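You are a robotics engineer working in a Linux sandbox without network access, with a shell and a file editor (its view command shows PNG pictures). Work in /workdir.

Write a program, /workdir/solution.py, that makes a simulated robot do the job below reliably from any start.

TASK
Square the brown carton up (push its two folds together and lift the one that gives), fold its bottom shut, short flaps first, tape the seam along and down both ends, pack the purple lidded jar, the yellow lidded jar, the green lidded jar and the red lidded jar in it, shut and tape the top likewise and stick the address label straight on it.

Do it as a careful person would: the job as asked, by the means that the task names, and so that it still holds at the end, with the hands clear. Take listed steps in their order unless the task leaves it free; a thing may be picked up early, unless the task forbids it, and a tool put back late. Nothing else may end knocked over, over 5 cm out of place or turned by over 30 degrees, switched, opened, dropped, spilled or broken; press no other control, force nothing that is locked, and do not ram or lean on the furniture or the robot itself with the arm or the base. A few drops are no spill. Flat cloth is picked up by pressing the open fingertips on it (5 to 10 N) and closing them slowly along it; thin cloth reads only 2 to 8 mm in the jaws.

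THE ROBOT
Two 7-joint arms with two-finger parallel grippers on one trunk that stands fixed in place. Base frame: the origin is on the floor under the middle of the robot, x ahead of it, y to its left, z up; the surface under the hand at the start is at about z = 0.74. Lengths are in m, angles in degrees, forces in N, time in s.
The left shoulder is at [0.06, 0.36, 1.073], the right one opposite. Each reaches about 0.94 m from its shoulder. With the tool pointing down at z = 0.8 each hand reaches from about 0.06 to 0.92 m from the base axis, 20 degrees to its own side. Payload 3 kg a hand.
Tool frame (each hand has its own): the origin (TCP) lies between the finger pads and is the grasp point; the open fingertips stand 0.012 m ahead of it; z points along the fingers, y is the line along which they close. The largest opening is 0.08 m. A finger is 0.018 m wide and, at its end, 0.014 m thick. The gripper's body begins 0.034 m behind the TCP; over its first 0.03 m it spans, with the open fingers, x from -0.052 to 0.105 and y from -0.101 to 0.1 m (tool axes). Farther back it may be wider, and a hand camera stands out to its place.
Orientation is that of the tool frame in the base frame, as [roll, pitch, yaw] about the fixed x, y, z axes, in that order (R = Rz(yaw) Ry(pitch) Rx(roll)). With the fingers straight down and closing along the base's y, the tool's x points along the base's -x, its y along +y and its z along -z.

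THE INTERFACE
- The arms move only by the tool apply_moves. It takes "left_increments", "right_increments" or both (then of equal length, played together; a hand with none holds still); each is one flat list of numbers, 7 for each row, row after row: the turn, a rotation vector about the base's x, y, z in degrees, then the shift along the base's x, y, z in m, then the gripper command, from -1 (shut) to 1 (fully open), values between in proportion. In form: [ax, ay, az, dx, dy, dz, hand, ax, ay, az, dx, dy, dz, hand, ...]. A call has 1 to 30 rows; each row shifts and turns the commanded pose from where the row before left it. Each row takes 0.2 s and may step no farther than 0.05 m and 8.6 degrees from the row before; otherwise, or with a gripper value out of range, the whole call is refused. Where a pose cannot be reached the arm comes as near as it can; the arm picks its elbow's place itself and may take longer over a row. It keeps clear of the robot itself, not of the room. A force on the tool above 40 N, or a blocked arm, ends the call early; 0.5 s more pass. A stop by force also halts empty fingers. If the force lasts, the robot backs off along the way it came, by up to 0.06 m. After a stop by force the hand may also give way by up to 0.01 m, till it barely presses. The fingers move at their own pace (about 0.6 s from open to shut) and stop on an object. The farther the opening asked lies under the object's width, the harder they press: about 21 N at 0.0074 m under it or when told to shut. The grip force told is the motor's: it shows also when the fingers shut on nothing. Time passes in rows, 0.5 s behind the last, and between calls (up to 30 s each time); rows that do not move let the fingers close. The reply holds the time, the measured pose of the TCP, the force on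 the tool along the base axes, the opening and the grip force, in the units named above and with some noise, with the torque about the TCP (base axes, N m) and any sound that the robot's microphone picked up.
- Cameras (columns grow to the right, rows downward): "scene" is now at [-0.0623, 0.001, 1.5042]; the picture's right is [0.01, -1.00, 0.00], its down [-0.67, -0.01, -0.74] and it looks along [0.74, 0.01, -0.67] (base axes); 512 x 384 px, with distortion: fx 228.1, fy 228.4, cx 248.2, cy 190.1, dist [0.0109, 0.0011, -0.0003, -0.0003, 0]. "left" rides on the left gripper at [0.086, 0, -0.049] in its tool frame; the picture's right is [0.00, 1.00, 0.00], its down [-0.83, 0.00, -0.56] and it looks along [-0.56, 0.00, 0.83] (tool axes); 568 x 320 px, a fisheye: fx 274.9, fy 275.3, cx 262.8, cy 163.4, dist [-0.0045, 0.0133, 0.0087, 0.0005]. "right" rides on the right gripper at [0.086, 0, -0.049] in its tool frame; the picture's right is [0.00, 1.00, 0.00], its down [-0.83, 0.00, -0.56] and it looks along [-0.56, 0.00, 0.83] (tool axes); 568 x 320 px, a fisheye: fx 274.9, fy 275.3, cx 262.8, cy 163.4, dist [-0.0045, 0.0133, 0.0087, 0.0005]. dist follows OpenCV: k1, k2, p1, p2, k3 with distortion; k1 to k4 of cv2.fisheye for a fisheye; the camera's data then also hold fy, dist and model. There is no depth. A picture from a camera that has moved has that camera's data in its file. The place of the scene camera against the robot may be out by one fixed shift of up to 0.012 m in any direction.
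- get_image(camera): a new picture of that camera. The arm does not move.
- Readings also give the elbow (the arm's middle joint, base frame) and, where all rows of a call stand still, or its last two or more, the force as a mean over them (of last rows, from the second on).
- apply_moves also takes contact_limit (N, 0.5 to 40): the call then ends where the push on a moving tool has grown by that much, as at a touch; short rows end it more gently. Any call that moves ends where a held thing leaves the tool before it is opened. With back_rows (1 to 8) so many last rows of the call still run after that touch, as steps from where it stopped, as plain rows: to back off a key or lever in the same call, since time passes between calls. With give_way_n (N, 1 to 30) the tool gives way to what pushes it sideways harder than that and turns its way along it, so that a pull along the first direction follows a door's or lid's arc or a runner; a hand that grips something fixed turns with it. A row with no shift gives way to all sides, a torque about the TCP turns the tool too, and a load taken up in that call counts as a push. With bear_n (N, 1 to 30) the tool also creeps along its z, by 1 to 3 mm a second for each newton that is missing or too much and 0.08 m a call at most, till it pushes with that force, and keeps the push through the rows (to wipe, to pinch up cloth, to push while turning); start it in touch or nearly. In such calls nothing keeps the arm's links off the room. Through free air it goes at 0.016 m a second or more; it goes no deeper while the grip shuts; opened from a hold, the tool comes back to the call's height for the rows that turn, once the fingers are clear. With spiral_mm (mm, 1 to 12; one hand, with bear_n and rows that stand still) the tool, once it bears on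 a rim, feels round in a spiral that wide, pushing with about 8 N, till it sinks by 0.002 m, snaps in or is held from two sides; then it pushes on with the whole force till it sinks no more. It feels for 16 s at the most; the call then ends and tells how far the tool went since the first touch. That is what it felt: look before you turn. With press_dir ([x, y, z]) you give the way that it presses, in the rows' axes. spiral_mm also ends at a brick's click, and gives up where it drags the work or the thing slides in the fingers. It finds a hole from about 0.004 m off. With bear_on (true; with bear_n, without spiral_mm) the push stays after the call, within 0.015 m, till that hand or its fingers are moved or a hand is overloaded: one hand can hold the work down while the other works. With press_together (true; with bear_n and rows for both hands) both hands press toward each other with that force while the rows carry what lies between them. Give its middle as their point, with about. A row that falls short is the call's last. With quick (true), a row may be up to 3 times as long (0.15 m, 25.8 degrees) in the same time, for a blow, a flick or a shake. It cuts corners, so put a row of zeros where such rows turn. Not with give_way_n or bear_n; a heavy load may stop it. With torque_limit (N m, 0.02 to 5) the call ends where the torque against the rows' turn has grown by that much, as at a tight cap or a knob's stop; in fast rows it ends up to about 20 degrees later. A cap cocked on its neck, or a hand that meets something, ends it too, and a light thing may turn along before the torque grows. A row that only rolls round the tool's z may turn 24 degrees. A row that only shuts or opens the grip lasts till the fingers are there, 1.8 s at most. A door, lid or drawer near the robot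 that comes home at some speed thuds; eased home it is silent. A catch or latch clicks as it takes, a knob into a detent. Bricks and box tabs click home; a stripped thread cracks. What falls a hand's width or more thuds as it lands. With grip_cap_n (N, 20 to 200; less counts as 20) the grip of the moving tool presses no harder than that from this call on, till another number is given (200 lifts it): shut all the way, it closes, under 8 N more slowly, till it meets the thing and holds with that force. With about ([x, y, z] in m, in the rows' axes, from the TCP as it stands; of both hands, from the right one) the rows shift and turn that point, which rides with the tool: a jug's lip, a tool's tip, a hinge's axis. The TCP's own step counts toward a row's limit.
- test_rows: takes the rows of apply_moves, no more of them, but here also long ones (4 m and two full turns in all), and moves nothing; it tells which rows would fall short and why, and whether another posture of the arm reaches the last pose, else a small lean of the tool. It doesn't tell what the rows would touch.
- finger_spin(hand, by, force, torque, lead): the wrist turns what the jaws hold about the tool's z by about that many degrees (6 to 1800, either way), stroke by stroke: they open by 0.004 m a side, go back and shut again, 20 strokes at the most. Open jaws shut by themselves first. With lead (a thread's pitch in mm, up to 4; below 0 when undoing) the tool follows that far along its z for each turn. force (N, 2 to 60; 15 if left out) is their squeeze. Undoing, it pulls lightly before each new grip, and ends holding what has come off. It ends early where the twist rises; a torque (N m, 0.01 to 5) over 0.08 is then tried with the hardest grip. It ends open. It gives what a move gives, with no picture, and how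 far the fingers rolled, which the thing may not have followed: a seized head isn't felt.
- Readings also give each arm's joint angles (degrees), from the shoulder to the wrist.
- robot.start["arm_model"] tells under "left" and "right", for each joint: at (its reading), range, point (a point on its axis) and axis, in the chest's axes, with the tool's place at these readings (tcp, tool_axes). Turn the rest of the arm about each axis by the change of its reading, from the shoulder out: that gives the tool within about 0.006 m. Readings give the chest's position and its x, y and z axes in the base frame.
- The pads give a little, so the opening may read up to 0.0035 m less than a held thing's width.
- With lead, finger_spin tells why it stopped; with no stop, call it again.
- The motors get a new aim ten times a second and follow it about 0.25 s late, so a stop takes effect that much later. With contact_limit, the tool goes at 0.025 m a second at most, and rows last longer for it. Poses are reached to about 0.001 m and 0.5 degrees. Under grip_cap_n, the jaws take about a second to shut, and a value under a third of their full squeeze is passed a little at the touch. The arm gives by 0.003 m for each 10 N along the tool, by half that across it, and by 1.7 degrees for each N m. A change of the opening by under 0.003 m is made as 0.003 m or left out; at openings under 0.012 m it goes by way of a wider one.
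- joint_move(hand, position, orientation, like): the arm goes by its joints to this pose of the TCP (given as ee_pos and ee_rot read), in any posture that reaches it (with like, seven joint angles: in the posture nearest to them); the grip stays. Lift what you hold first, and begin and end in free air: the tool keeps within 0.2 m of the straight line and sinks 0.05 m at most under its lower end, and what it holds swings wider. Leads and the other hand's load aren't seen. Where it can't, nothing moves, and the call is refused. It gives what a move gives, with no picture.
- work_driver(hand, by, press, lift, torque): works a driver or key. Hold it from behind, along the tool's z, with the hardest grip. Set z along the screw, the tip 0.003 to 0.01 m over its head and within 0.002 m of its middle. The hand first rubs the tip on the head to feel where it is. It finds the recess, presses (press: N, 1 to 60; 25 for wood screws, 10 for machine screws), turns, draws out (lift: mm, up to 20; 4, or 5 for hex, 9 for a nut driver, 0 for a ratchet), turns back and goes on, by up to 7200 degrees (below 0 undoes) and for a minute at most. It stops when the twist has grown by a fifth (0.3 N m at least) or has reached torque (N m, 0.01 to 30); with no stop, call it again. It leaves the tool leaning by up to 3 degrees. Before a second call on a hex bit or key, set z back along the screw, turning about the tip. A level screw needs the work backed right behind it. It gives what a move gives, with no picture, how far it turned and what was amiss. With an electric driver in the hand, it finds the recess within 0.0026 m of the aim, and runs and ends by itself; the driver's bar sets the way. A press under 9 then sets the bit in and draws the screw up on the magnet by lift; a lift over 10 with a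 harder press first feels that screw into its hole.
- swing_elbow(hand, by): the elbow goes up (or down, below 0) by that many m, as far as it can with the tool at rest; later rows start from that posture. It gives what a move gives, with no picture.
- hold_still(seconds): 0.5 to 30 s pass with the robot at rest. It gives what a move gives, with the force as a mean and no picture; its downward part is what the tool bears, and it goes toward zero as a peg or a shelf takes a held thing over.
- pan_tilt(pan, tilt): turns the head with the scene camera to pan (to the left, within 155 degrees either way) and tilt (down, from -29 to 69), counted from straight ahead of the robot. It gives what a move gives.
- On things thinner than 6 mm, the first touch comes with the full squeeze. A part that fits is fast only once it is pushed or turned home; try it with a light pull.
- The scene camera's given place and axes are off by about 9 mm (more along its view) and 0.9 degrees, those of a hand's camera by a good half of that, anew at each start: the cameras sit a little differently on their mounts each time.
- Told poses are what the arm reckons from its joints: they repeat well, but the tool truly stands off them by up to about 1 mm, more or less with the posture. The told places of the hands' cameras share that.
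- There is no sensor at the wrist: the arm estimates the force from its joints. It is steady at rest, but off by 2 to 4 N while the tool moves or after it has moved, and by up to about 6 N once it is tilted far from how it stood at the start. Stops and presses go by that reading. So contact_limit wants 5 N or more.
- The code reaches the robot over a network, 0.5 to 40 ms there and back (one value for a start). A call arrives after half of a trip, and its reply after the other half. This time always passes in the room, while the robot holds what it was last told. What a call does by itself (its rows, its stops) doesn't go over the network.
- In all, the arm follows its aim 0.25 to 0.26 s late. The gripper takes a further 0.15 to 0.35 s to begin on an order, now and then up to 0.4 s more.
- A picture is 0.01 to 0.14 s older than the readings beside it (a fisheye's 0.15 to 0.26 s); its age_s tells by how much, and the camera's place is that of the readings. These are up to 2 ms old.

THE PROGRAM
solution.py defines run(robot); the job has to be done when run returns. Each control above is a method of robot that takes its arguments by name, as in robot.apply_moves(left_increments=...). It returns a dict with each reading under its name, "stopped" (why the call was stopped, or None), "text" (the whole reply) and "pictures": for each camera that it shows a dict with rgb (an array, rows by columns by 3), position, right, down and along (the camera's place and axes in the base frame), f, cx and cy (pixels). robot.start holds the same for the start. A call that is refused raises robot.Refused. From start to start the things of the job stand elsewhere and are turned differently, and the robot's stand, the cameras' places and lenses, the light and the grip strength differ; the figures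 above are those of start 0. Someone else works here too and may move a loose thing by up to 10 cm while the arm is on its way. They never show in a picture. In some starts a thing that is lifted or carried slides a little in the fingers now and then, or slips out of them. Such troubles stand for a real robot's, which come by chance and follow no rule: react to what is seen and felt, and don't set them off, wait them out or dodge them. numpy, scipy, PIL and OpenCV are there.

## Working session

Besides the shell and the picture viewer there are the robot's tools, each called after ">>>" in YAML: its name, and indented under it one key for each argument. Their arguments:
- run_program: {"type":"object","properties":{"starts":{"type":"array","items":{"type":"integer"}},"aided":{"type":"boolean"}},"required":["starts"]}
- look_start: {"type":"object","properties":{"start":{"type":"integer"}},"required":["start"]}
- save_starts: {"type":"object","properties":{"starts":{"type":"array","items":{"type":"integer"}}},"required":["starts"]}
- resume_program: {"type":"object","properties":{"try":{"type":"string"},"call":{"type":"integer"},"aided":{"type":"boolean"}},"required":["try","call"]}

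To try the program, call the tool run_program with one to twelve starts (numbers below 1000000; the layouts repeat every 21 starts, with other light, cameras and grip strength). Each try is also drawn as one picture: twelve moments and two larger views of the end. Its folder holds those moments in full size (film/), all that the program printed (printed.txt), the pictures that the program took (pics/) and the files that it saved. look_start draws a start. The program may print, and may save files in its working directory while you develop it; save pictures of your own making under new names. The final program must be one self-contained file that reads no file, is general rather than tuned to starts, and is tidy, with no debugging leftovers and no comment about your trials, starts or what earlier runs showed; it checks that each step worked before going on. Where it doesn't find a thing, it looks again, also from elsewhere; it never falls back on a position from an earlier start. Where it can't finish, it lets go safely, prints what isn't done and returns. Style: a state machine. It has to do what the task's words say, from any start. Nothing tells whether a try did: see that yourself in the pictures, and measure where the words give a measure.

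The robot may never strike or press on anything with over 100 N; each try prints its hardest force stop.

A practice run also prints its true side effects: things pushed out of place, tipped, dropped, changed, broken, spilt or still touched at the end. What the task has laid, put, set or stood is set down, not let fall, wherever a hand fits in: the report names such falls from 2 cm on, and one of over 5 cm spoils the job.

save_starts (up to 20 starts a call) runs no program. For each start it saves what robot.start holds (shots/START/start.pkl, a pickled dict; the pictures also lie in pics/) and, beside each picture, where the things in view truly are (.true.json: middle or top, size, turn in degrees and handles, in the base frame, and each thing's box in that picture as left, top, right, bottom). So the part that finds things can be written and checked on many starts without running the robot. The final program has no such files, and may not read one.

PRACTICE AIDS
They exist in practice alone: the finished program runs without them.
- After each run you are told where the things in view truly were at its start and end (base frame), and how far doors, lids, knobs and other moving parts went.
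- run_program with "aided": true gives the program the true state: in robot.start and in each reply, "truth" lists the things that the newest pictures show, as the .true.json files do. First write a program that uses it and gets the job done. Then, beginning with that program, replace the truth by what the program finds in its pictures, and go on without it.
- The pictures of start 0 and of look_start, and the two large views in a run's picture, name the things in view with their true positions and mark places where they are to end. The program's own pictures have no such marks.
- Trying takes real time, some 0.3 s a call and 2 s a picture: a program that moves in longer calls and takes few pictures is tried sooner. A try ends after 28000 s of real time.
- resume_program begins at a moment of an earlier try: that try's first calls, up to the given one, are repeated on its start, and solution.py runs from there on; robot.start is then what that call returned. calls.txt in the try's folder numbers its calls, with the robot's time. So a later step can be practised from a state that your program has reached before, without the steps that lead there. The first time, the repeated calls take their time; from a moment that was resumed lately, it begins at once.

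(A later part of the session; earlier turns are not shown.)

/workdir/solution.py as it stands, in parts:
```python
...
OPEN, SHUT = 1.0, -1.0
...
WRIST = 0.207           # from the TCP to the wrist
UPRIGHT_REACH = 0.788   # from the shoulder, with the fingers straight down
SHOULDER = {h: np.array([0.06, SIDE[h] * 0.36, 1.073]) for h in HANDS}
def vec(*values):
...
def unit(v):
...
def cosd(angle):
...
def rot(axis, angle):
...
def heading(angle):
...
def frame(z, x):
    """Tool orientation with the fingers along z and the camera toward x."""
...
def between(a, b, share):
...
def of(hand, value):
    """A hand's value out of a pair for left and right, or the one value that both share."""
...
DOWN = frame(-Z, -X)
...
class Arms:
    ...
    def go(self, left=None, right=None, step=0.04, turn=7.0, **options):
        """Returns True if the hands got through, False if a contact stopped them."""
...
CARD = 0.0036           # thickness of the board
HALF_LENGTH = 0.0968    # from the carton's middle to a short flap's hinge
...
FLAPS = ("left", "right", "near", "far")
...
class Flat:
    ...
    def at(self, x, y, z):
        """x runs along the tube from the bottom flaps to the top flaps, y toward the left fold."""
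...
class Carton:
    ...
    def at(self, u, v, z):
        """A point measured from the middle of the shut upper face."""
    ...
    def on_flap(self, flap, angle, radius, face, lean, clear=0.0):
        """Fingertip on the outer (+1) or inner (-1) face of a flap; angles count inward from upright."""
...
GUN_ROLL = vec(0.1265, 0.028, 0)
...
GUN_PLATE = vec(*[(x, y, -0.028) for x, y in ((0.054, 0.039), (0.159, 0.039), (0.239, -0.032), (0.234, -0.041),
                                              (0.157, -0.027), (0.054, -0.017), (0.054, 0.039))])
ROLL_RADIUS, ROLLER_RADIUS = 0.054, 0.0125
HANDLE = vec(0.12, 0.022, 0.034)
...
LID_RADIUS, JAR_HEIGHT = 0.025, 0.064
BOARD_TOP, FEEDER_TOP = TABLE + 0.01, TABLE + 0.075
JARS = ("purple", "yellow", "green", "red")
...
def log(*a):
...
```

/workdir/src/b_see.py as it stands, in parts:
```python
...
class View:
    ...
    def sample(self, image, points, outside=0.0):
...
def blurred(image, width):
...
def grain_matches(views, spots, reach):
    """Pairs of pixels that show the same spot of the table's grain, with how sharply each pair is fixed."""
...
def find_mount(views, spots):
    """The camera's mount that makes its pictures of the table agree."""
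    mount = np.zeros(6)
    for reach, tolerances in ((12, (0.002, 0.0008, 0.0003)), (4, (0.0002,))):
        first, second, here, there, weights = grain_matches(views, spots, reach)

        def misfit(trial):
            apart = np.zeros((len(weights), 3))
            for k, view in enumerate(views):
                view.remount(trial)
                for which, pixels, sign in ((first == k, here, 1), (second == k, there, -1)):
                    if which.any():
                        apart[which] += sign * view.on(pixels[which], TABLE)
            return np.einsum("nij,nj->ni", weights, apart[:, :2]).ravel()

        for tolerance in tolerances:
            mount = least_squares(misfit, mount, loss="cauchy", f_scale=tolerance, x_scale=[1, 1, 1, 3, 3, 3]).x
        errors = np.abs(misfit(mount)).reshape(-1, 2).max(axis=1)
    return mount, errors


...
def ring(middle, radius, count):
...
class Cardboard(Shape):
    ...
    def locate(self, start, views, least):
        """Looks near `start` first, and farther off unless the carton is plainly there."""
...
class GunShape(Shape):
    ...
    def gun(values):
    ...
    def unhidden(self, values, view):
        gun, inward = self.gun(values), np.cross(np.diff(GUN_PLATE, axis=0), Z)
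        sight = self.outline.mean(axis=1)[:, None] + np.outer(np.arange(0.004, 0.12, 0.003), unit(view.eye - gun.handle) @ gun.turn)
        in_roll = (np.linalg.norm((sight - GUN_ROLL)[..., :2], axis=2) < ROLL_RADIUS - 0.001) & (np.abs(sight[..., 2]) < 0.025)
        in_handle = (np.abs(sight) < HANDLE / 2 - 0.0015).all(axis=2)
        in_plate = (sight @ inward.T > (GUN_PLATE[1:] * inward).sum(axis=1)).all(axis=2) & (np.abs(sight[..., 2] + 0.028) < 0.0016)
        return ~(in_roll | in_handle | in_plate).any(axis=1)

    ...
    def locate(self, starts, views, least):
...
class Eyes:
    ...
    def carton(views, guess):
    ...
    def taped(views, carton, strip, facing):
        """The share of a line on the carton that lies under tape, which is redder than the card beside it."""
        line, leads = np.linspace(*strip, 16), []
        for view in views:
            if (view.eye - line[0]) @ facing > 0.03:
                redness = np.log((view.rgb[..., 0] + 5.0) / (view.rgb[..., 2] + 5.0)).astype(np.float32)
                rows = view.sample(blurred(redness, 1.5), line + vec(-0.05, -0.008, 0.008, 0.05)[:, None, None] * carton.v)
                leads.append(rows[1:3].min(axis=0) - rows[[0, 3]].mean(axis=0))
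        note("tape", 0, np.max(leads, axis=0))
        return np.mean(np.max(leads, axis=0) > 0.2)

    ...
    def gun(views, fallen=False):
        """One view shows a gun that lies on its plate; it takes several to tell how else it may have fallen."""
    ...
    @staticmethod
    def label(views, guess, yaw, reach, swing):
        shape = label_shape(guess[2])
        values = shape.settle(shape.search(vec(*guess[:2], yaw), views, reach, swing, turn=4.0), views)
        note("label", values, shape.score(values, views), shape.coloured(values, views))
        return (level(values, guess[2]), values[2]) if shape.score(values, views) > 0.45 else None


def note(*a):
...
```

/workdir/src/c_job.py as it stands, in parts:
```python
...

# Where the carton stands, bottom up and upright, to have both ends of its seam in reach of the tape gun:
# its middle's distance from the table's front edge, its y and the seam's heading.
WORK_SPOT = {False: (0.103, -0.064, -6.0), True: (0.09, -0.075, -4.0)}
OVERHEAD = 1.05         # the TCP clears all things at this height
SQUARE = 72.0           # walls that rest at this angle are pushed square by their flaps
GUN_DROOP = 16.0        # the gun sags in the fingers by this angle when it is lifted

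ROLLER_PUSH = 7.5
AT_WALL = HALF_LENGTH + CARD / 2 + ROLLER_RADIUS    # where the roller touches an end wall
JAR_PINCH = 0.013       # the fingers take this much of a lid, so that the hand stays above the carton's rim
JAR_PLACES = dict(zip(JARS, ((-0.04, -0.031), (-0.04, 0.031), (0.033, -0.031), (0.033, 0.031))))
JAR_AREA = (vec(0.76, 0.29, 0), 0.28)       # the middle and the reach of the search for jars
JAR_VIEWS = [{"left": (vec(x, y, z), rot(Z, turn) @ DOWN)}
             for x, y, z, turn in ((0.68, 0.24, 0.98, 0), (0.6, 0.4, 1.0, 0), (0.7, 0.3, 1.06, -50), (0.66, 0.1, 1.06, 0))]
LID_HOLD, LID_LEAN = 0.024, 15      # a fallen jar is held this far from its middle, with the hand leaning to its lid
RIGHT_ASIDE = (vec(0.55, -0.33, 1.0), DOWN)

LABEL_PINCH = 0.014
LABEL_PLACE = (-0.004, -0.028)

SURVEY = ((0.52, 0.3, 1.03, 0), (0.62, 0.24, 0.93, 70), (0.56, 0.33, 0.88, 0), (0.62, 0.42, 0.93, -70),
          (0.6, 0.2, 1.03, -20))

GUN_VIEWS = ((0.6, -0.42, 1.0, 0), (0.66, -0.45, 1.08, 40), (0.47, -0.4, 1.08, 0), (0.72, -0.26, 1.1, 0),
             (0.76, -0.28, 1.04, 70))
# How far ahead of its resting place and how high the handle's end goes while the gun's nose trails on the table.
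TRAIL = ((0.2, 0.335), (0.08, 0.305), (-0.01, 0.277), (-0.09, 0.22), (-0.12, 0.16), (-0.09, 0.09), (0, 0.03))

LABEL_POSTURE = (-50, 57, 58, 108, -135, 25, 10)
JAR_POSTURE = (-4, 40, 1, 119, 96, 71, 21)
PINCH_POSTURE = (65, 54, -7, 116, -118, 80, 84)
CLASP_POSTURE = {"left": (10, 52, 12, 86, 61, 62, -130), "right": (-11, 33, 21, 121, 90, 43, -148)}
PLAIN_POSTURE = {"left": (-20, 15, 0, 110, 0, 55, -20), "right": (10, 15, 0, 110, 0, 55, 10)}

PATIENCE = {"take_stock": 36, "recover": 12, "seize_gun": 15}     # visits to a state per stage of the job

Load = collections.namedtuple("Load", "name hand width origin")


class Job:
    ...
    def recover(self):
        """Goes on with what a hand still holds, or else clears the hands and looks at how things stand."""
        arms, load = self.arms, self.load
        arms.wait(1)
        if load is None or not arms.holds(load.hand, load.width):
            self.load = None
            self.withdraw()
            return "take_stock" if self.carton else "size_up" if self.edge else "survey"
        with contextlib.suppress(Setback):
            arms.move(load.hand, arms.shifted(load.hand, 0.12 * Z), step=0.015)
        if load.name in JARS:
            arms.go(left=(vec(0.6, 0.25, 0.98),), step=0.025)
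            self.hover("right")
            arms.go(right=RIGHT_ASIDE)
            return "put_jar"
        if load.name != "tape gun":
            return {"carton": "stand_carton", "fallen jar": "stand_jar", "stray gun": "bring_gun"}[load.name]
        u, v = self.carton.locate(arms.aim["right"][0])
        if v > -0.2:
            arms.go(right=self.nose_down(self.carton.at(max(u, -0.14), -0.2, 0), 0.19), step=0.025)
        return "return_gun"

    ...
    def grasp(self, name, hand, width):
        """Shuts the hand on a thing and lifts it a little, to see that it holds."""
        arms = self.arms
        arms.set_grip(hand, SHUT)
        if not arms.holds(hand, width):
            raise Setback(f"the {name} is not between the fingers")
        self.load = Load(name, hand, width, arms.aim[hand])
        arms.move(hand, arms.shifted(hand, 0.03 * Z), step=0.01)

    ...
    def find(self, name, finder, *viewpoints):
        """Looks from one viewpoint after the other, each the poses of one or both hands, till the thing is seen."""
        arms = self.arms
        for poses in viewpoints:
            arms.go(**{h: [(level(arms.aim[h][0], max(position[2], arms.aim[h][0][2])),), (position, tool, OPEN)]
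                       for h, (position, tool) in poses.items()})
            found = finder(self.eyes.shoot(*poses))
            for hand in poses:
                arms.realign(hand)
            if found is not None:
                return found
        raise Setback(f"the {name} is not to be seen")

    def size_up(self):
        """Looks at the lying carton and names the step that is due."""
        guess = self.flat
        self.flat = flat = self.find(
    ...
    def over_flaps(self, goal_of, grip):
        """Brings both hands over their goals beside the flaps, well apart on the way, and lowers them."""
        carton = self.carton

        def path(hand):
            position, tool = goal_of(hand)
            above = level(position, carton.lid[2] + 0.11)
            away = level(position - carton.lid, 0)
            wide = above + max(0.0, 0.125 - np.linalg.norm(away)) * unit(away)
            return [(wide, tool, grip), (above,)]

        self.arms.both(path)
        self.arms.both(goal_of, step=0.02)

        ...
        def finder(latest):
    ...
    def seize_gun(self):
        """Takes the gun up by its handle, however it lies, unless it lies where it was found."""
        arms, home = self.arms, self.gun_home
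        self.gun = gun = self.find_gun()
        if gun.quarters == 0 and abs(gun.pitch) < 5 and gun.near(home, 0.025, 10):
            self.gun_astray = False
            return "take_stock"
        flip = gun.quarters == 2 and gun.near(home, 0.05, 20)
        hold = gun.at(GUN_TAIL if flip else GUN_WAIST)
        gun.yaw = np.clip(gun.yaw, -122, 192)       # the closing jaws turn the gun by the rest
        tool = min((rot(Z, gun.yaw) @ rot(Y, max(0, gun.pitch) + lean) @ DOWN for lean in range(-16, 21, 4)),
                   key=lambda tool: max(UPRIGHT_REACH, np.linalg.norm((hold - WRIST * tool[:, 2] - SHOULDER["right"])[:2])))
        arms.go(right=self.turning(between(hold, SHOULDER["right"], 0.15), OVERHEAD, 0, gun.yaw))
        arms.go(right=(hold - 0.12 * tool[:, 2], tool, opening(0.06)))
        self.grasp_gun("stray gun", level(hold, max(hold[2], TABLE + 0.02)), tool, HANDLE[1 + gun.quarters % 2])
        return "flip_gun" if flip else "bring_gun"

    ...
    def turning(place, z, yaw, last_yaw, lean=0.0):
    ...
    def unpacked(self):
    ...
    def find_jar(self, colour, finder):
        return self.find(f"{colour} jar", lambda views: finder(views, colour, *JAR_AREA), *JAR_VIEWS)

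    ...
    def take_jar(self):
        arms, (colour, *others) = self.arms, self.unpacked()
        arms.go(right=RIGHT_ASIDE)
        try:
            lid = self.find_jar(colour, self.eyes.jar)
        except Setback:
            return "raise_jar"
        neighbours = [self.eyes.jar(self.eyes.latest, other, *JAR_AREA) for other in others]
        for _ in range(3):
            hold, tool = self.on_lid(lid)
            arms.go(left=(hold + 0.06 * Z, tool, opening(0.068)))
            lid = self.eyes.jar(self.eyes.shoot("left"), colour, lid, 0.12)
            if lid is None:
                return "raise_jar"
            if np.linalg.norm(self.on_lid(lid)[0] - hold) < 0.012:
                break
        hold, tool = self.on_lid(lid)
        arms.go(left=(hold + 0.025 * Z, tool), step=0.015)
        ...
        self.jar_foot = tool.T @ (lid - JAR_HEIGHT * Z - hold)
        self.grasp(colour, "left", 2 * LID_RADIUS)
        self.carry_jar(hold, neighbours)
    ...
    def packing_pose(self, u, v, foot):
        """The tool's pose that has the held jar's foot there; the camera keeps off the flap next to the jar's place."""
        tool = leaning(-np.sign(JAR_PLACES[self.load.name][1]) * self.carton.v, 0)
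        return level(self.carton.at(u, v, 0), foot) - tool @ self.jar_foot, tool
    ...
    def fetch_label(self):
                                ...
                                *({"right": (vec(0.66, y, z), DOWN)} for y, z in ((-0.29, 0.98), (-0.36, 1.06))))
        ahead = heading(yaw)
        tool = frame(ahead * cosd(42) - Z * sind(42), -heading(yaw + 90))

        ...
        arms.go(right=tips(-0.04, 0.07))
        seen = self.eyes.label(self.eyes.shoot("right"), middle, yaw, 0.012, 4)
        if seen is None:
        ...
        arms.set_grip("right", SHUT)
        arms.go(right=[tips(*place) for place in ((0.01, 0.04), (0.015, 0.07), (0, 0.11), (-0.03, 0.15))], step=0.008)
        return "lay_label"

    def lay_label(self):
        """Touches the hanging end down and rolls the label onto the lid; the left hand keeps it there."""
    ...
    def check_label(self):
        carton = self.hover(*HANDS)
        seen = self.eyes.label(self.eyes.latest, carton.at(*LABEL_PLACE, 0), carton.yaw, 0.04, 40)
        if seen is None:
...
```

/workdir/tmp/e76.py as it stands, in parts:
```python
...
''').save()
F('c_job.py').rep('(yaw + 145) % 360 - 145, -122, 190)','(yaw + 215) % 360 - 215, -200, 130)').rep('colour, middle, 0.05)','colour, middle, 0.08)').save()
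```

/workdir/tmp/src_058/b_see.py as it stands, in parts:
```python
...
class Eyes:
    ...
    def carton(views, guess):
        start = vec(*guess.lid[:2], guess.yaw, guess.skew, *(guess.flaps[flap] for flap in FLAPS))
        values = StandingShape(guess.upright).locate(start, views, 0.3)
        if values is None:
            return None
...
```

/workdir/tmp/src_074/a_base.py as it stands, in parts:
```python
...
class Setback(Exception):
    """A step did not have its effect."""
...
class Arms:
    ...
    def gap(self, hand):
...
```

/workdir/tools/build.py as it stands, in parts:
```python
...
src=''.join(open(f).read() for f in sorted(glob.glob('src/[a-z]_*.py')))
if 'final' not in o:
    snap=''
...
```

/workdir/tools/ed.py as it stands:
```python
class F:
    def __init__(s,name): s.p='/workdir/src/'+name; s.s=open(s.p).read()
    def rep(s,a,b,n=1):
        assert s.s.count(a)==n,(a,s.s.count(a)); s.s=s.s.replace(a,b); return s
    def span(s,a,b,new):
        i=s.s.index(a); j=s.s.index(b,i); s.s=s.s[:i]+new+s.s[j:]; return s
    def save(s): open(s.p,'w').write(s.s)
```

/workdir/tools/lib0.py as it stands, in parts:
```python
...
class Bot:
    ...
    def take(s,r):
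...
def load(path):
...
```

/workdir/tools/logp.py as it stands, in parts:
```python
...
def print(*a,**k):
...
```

```bash
cd /workdir; cat > tmp/e79.py <<'E'
from ed import F
F('c_job.py').rep('''(-0.03, 0.15))], step=0.008)
        return "lay_label"''','''(-0.03, 0.15))], step=0.008)
        if arms.gap("right") < 0.0001:
            raise Setback("the label is not between the fingers")
        return "lay_label"''').rep('f"the {name} is not between the fingers"','f"the fingers have not taken the {name}"').save()
E
cd tools; PYTHONPATH=.:$PYTHONPATH python3 ../tmp/e79.py; cd ..; awk 'length>120{print FILENAME":"FNR": "$0}' src/[abc]_*.py
```

```text
src/b_see.py:367:         rims = [ring(end * Z, radius, 24) @ turn.T for end, radius in ((-0.032, 0.025), (-0.021, 0.026), (0.031, 0.021))]
src/b_see.py:415:         sight = self.outline.mean(axis=1)[:, None] + np.outer(np.arange(0.004, 0.12, 0.003), unit(view.eye - gun.handle) @ gun.turn)
src/b_see.py:416:         in_roll = (np.linalg.norm((sight - GUN_ROLL)[..., :2], axis=2) < ROLL_RADIUS - 0.001) & (np.abs(sight[..., 2]) < 0.025)
src/b_see.py:418:         in_plate = (sight @ inward.T > (GUN_PLATE[1:] * inward).sum(axis=1)).all(axis=2) & (np.abs(sight[..., 2] + 0.028) < 0.0016)
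src/b_see.py:485:         values = shape.locate(vec(*guess.lid[:2], guess.yaw, guess.skew, *(guess.flaps[flap] for flap in FLAPS)), views, 0.3)
src/b_see.py:497:                 rows = view.sample(blurred(redness, 1.5), line + vec(-0.05, -0.008, 0.008, 0.05)[:, None, None] * carton.v)
src/c_job.py:18:              for x, y, z, turn in ((0.68, 0.24, 0.98, 0), (0.6, 0.4, 1.0, 0), (0.7, 0.3, 1.06, -50), (0.66, 0.1, 1.06, 0))]
src/c_job.py:349:         self.over_flaps(lambda h: carton.on_flap(flaps[h], max(0, carton.flaps[flaps[h]]), 0.055, -1, of(h, lean), 0.005), SHUT)
src/c_job.py:455:         return self.find("tape gun", finder, *({"right": (vec(x, y, z), rot(Z, turn) @ DOWN)} for x, y, z, turn in GUN_VIEWS))
src/c_job.py:510:         arms.go(right=[self.nose_down(self.carton.at(AT_WALL + 0.055, v, 0), over_feeder) for v in (-0.15, -0.04)], step=0.03)
src/c_job.py:573:         self.roll((-0.094, 0.009, -28), (-0.106, 0.014, -42), (depth - AT_WALL, 0.008, -62), (depth - AT_WALL, -0.008, tilt),
src/c_job.py:585:         self.roll((-AT_WALL - 0.02, -0.052, -70), (-AT_WALL - 0.04, -0.03, -50), (-AT_WALL - 0.04, 0.07, -25), step=0.012)
src/c_job.py:630:                    key=lambda tool: max(UPRIGHT_REACH, np.linalg.norm((hold - WRIST * tool[:, 2] - SHOULDER["right"])[:2])))
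src/c_job.py:766:         if any(lid is None or np.linalg.norm((way - lid)[:, :2], axis=1).min() < 2 * LID_RADIUS + 0.012 for lid in neighbours):
src/c_job.py:822:         middle, yaw = self.find("label", lambda views: self.eyes.label(views, vec(0.82, -0.29, FEEDER_TOP), 0, 0.15, 40),
src/c_job.py:857:         arms.go(right=[tips(*place) for place in ((0.068, 0.07), (0.082, 0.05), (0.092, 0.03), (0.0965, 0.017))], step=0.004)
```

```bash
cd /workdir; cat > tmp/e80.py <<'E'
from ed import F
F('b_see.py').rep('''        rims = [ring(end * Z, radius, 24) @ turn.T for end, radius in ((-0.032, 0.025), (-0.021, 0.026), (0.031, 0.021))]
''','''        rims = [ring(end * Z, radius, 24) @ turn.T
                for end, radius in ((-0.032, 0.025), (-0.021, 0.026), (0.031, 0.021))]
''').span('''        sight = self.outline.mean''','''        return ~(in_roll''','''        to_eye = np.outer(np.arange(0.004, 0.12, 0.003), unit(view.eye - gun.handle) @ gun.turn)
        sight = self.outline.mean(axis=1)[:, None] + to_eye
        in_handle = (np.abs(sight) < HANDLE / 2 - 0.0015).all(axis=2)
        in_roll = np.linalg.norm((sight - GUN_ROLL)[..., :2], axis=2) < ROLL_RADIUS - 0.001
        in_roll &= np.abs(sight[..., 2]) < 0.025
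        in_plate = (sight @ inward.T > (GUN_PLATE[1:] * inward).sum(axis=1)).all(axis=2)
        in_plate &= np.abs(sight[..., 2] + 0.028) < 0.0016
''').rep('''        values = shape.locate(vec(*guess.lid[:2], guess.yaw, guess.skew, *(guess.flaps[flap] for flap in FLAPS)), views, 0.3)
''','''        start = vec(*guess.lid[:2], guess.yaw, guess.skew, *(guess.flaps[flap] for flap in FLAPS))
        values = shape.locate(start, views, 0.3)
''').span('''        line, leads = np.linspace''','''        note("tape"''','''        lines, leads = np.linspace(*strip, 16) + vec(-0.05, -0.008, 0.008, 0.05)[:, None, None] * carton.v, []
        for view in views:
            if (view.eye - strip[0]) @ facing > 0.03:
                warmth = np.log((view.rgb[..., 0] + 5.0) / (view.rgb[..., 2] + 5.0)).astype(np.float32)
                rows = view.sample(blurred(warmth, 1.5), lines)
                leads.append(rows[1:3].min(axis=0) - rows[[0, 3]].mean(axis=0))
''').rep('''        first, second, here, there, weights = grain_matches(views, spots, reach)
''','''        matches = grain_matches(views, spots, reach)
        if not matches:
            raise Setback("the table's grain does not show")
        first, second, here, there, weights = matches
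''').rep('"""The camera\'s mount that makes its pictures of the table agree."""','"""The camera\'s mount that makes its pictures of the table agree, and the misfits that remain."""').save()
F('c_job.py').span('''# Where the carton stands''','''PATIENCE =''','''# Where the carton stands, bottom up and upright, to have both ends of its seam in reach of the tape gun:
# its middle's distance from the table's front edge, its y and the seam's heading.
WORK_SPOT = {False: (0.103, -0.064, -6.0), True: (0.09, -0.075, -4.0)}
OVERHEAD = 1.05         # the TCP clears all things at this height
SQUARE = 72.0           # walls that rest at this angle are pushed square by their flaps

GUN_DROOP = 16.0        # the gun sags in the fingers by this angle when it is lifted
ROLLER_PUSH = 7.5       # the tape sticks under this force
AT_WALL = HALF_LENGTH + CARD / 2 + ROLLER_RADIUS    # where the roller touches an end wall
# How far ahead of its resting place and how high the handle's end goes while the gun's nose trails on the table.
TRAIL = ((0.2, 0.335), (0.08, 0.305), (-0.01, 0.277), (-0.09, 0.22), (-0.12, 0.16), (-0.09, 0.09), (0, 0.03))

JAR_PINCH = 0.013       # the fingers take this much of a lid, so that the hand stays above the carton's rim
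LID_HOLD = 0.024        # a fallen jar is held this far from its middle,
LID_LEAN = 15.0         # with the hand leaning toward its lid
JAR_PLACES = dict(zip(JARS, ((-0.04, -0.031), (-0.04, 0.031), (0.033, -0.031), (0.033, 0.031))))
RIGHT_ASIDE = (vec(0.55, -0.33, 1.0), DOWN)

LABEL_PINCH = 0.014
LABEL_PLACE = (-0.004, -0.028)

# Where the hands look from, as x, y, z and a turn about the vertical, and the middle and reach of their searches.
SURVEY = ((0.52, 0.3, 1.03, 0), (0.62, 0.24, 0.93, 70), (0.56, 0.33, 0.88, 0), (0.62, 0.42, 0.93, -70),
          (0.6, 0.2, 1.03, -20))
GUN_VIEWS = ((0.6, -0.42, 1.0, 0), (0.66, -0.45, 1.08, 40), (0.47, -0.4, 1.08, 0), (0.72, -0.26, 1.1, 0),
             (0.76, -0.28, 1.04, 70))
JAR_VIEWS = ((0.68, 0.24, 0.98, 0), (0.6, 0.4, 1.0, 0), (0.7, 0.3, 1.06, -50), (0.66, 0.1, 1.06, 0))
LABEL_VIEWS = ((0.66, -0.29, 0.98, 0), (0.66, -0.36, 1.06, 0), (0.7, -0.2, 1.06, 0))
JAR_AREA = (vec(0.76, 0.29, 0), 0.28)
LABEL_AREA = (vec(0.82, -0.29, FEEDER_TOP), 0.15)

# Joint angles that tell joint_move which of the arm's postures to take.
PLAIN_POSTURE = {"left": (-20, 15, 0, 110, 0, 55, -20), "right": (10, 15, 0, 110, 0, 55, 10)}
CLASP_POSTURE = {"left": (10, 52, 12, 86, 61, 62, -130), "right": (-11, 33, 21, 121, 90, 43, -148)}
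PINCH_POSTURE = (65, 54, -7, 116, -118, 80, 84)
JAR_POSTURE = (-4, 40, 1, 119, 96, 71, 21)
LABEL_POSTURE = (-50, 57, 58, 108, -135, 25, 10)

''').rep('''        raise Setback(f"the {name} is not to be seen")
''','''        raise Setback(f"the {name} is not to be seen")

    def scan(self, name, finder, hand, spots):
        return self.find(name, finder, *({hand: (vec(x, y, z), rot(Z, turn) @ DOWN)} for x, y, z, turn in spots))
''').rep('''        return self.find("tape gun", finder, *({"right": (vec(x, y, z), rot(Z, turn) @ DOWN)} for x, y, z, turn in GUN_VIEWS))
''','''        return self.scan("tape gun", finder, "right", GUN_VIEWS)
''').rep('''self.find(f"{colour} jar", lambda views: finder(views, colour, *JAR_AREA), *JAR_VIEWS)''','''self.scan(f"{colour} jar", lambda views: finder(views, colour, *JAR_AREA), "left", JAR_VIEWS)''').span('''        middle, yaw = self.find("label"''','''        ahead = heading(yaw)
        tool = frame(ahead * cosd(42)''','''        middle, yaw = self.scan("label", lambda views: self.eyes.label(views, *LABEL_AREA, 0, 40), "right", LABEL_VIEWS)
''').rep('middle, yaw, 0.012, 4)','middle, 0.012, yaw, 4)').rep('carton.at(*LABEL_PLACE, 0), carton.yaw, 0.04, 40)','carton.at(*LABEL_PLACE, 0), 0.04, carton.yaw, 40)').rep('''        carton = self.carton
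        self.over_flaps(lambda h: carton.on_flap(flaps[h], max(0, carton.flaps[flaps[h]]), 0.055, -1, of(h, lean), 0.005), SHUT)
''','''        carton = self.carton
        self.over_flaps(lambda h: carton.on_flap(flaps[h], max(0, carton.flaps[flaps[h]]),
                                                 0.055, -1, of(h, lean), 0.005), SHUT)
''').rep('''for v in (-0.15, -0.04)], step=0.03)''','''for v in (-0.15, -0.04)],
                step=0.03)''').rep('''(depth - AT_WALL, 0.008, -62), (depth - AT_WALL, -0.008, tilt),
                  step=0.008)''','''(depth - AT_WALL, 0.008, -62),
                  (depth - AT_WALL, -0.008, tilt), step=0.008)''').rep('''(-AT_WALL - 0.04, 0.07, -25), step=0.012)''','''(-AT_WALL - 0.04, 0.07, -25),
                  step=0.012)''').span('''        tool = min((rot(Z, gun.yaw)''','''        arms.go(right=self.turning(between(hold''','''
        def stretch(tool):
            return max(UPRIGHT_REACH, np.linalg.norm((hold - WRIST * tool[:, 2] - SHOULDER["right"])[:2]))

        tool = min((rot(Z, gun.yaw) @ rot(Y, max(0, gun.pitch) + lean) @ DOWN for lean in range(-16, 21, 4)),
                   key=stretch)
''').rep('''        if any(lid is None or np.linalg.norm((way - lid)[:, :2], axis=1).min() < 2 * LID_RADIUS + 0.012 for lid in neighbours):
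''','''        if any(lid is None or np.linalg.norm((way - lid)[:, :2], axis=1).min() < 2 * LID_RADIUS + 0.012
               for lid in neighbours):
''').rep('''(0.0965, 0.017))], step=0.004)''','''(0.0965, 0.017))],
                step=0.004)''').rep('self.grasp(colour, "left"','self.grasp(f"{colour} jar", "left"').rep('if load.name in JARS:','if load.name.split()[0] in JARS:').rep('JAR_PLACES[self.load.name]','JAR_PLACES[self.unpacked()[0]]',2).save()
F('b_see.py').rep('def label(views, guess, yaw, reach, swing):','def label(views, guess, reach, yaw, swing):\n        """The middle and the heading of a label that lies level with `guess`."""').save()
E
cd tools; PYTHONPATH=.:$PYTHONPATH python3 ../tmp/e80.py; cd ..; awk 'length>120{print FILENAME":"FNR": "$0}' src/[abc]_*.py
python3 - <<'E'
s=open('/workdir/tools/build.py').read()
s=s.replace("if 'final' not in o:","if 'final' in o:\n    import re\n    src=src.replace('\\n\\ndef note(*a):\\n    pass\\n','')\n    src=re.sub(r'(?m)^ +note\\(.*\\n','',src)\n    assert 'note' not in src\nelse:")
open('/workdir/tools/build.py','w').write(s)
E
python3 tools/build.py final; wc solution.py; python3 - <<'E'
import ast,re
src=open('/workdir/solution.py').read(); t=ast.parse(src)
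names=[n.name for n in ast.walk(t) if isinstance(n,(ast.FunctionDef,ast.ClassDef))]+[x.id for n in t.body if isinstance(n,ast.Assign) for tg in n.targets for x in ast.walk(tg) if isinstance(x,ast.Name)]+[a.asname or a.name for n in t.body if isinstance(n,(ast.Import,ast.ImportFrom)) for a in n.names]
print('unused:',[n for n in set(names) if len(re.findall(r'\b'+n+r'\b',src))<2])
for f in ast.walk(t):
    if isinstance(f,ast.FunctionDef):
        st={x.id for x in ast.walk(f) if isinstance(x,ast.Name) and isinstance(x.ctx,ast.Store)}; ld={x.id for x in ast.walk(f) if isinstance(x,ast.Name) and isinstance(x.ctx,ast.Load)}
        if st-ld-{'_'}: print(f.name,st-ld)
exec(compile(src,'s','exec'),g:={})
import builtins,symtable
def walk(tb):
    for s in tb.get_symbols():
        if s.is_global() and s.is_referenced() and s.get_name() not in g and not hasattr(builtins,s.get_name()): print('undefined',tb.get_name(),s.get_name())
    for c in tb.get_children(): walk(c)
walk(symtable.symtable(src,'s','exec'))
E
```

```text
 1767 10120 86843 solution.py
unused: ['run', 'torque']
undefined top h
undefined top x
undefined top y
```

```bash
cd /workdir && ls && wc -l src/*.py solution.py && grep -n "torque" src/*.py
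```

```text
Run 057: long replays on start 0 can diverge (random slips). Label pinch at pitch 42 w/ raise 20mm OK (use swing like=(-50,57,58,108,-135,25,10)).
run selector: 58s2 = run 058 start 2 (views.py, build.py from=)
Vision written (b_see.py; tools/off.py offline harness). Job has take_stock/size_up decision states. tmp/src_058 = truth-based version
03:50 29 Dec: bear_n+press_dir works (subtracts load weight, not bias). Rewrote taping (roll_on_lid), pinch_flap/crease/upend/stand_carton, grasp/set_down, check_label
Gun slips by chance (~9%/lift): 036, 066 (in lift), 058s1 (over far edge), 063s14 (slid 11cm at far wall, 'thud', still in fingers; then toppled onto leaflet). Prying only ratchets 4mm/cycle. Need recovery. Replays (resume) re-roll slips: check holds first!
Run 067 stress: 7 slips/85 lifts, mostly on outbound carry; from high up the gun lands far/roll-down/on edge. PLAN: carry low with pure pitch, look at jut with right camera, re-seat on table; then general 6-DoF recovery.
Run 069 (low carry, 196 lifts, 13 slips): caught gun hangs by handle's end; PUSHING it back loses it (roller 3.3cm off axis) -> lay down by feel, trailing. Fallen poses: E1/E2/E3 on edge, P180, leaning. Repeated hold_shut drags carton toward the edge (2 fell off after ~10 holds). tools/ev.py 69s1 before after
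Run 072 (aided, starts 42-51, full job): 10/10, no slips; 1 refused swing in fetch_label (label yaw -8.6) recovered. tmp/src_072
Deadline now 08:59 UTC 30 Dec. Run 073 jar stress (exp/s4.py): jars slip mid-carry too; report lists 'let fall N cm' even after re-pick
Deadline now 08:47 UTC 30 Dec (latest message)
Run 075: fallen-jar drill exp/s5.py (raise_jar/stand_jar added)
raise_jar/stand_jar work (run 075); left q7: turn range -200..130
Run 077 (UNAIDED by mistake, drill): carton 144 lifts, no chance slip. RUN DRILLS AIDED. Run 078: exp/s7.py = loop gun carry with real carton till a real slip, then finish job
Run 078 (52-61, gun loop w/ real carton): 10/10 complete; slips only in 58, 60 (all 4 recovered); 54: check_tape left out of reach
exp
pics
runs
shots
solution.py
src
start0
tmp
tools
   305 src/a_base.py
   564 src/b_see.py
   909 src/c_job.py
   276 src/dev.py
  1767 solution.py
  3821 total
src/a_base.py:110:    def torque(self, hand):
src/a_base.py:111:        return vec(*self.reading[hand + "_wrist_torque"])
src/dev.py:110:                tq = vec(*r[h + '_wrist_torque'])
```

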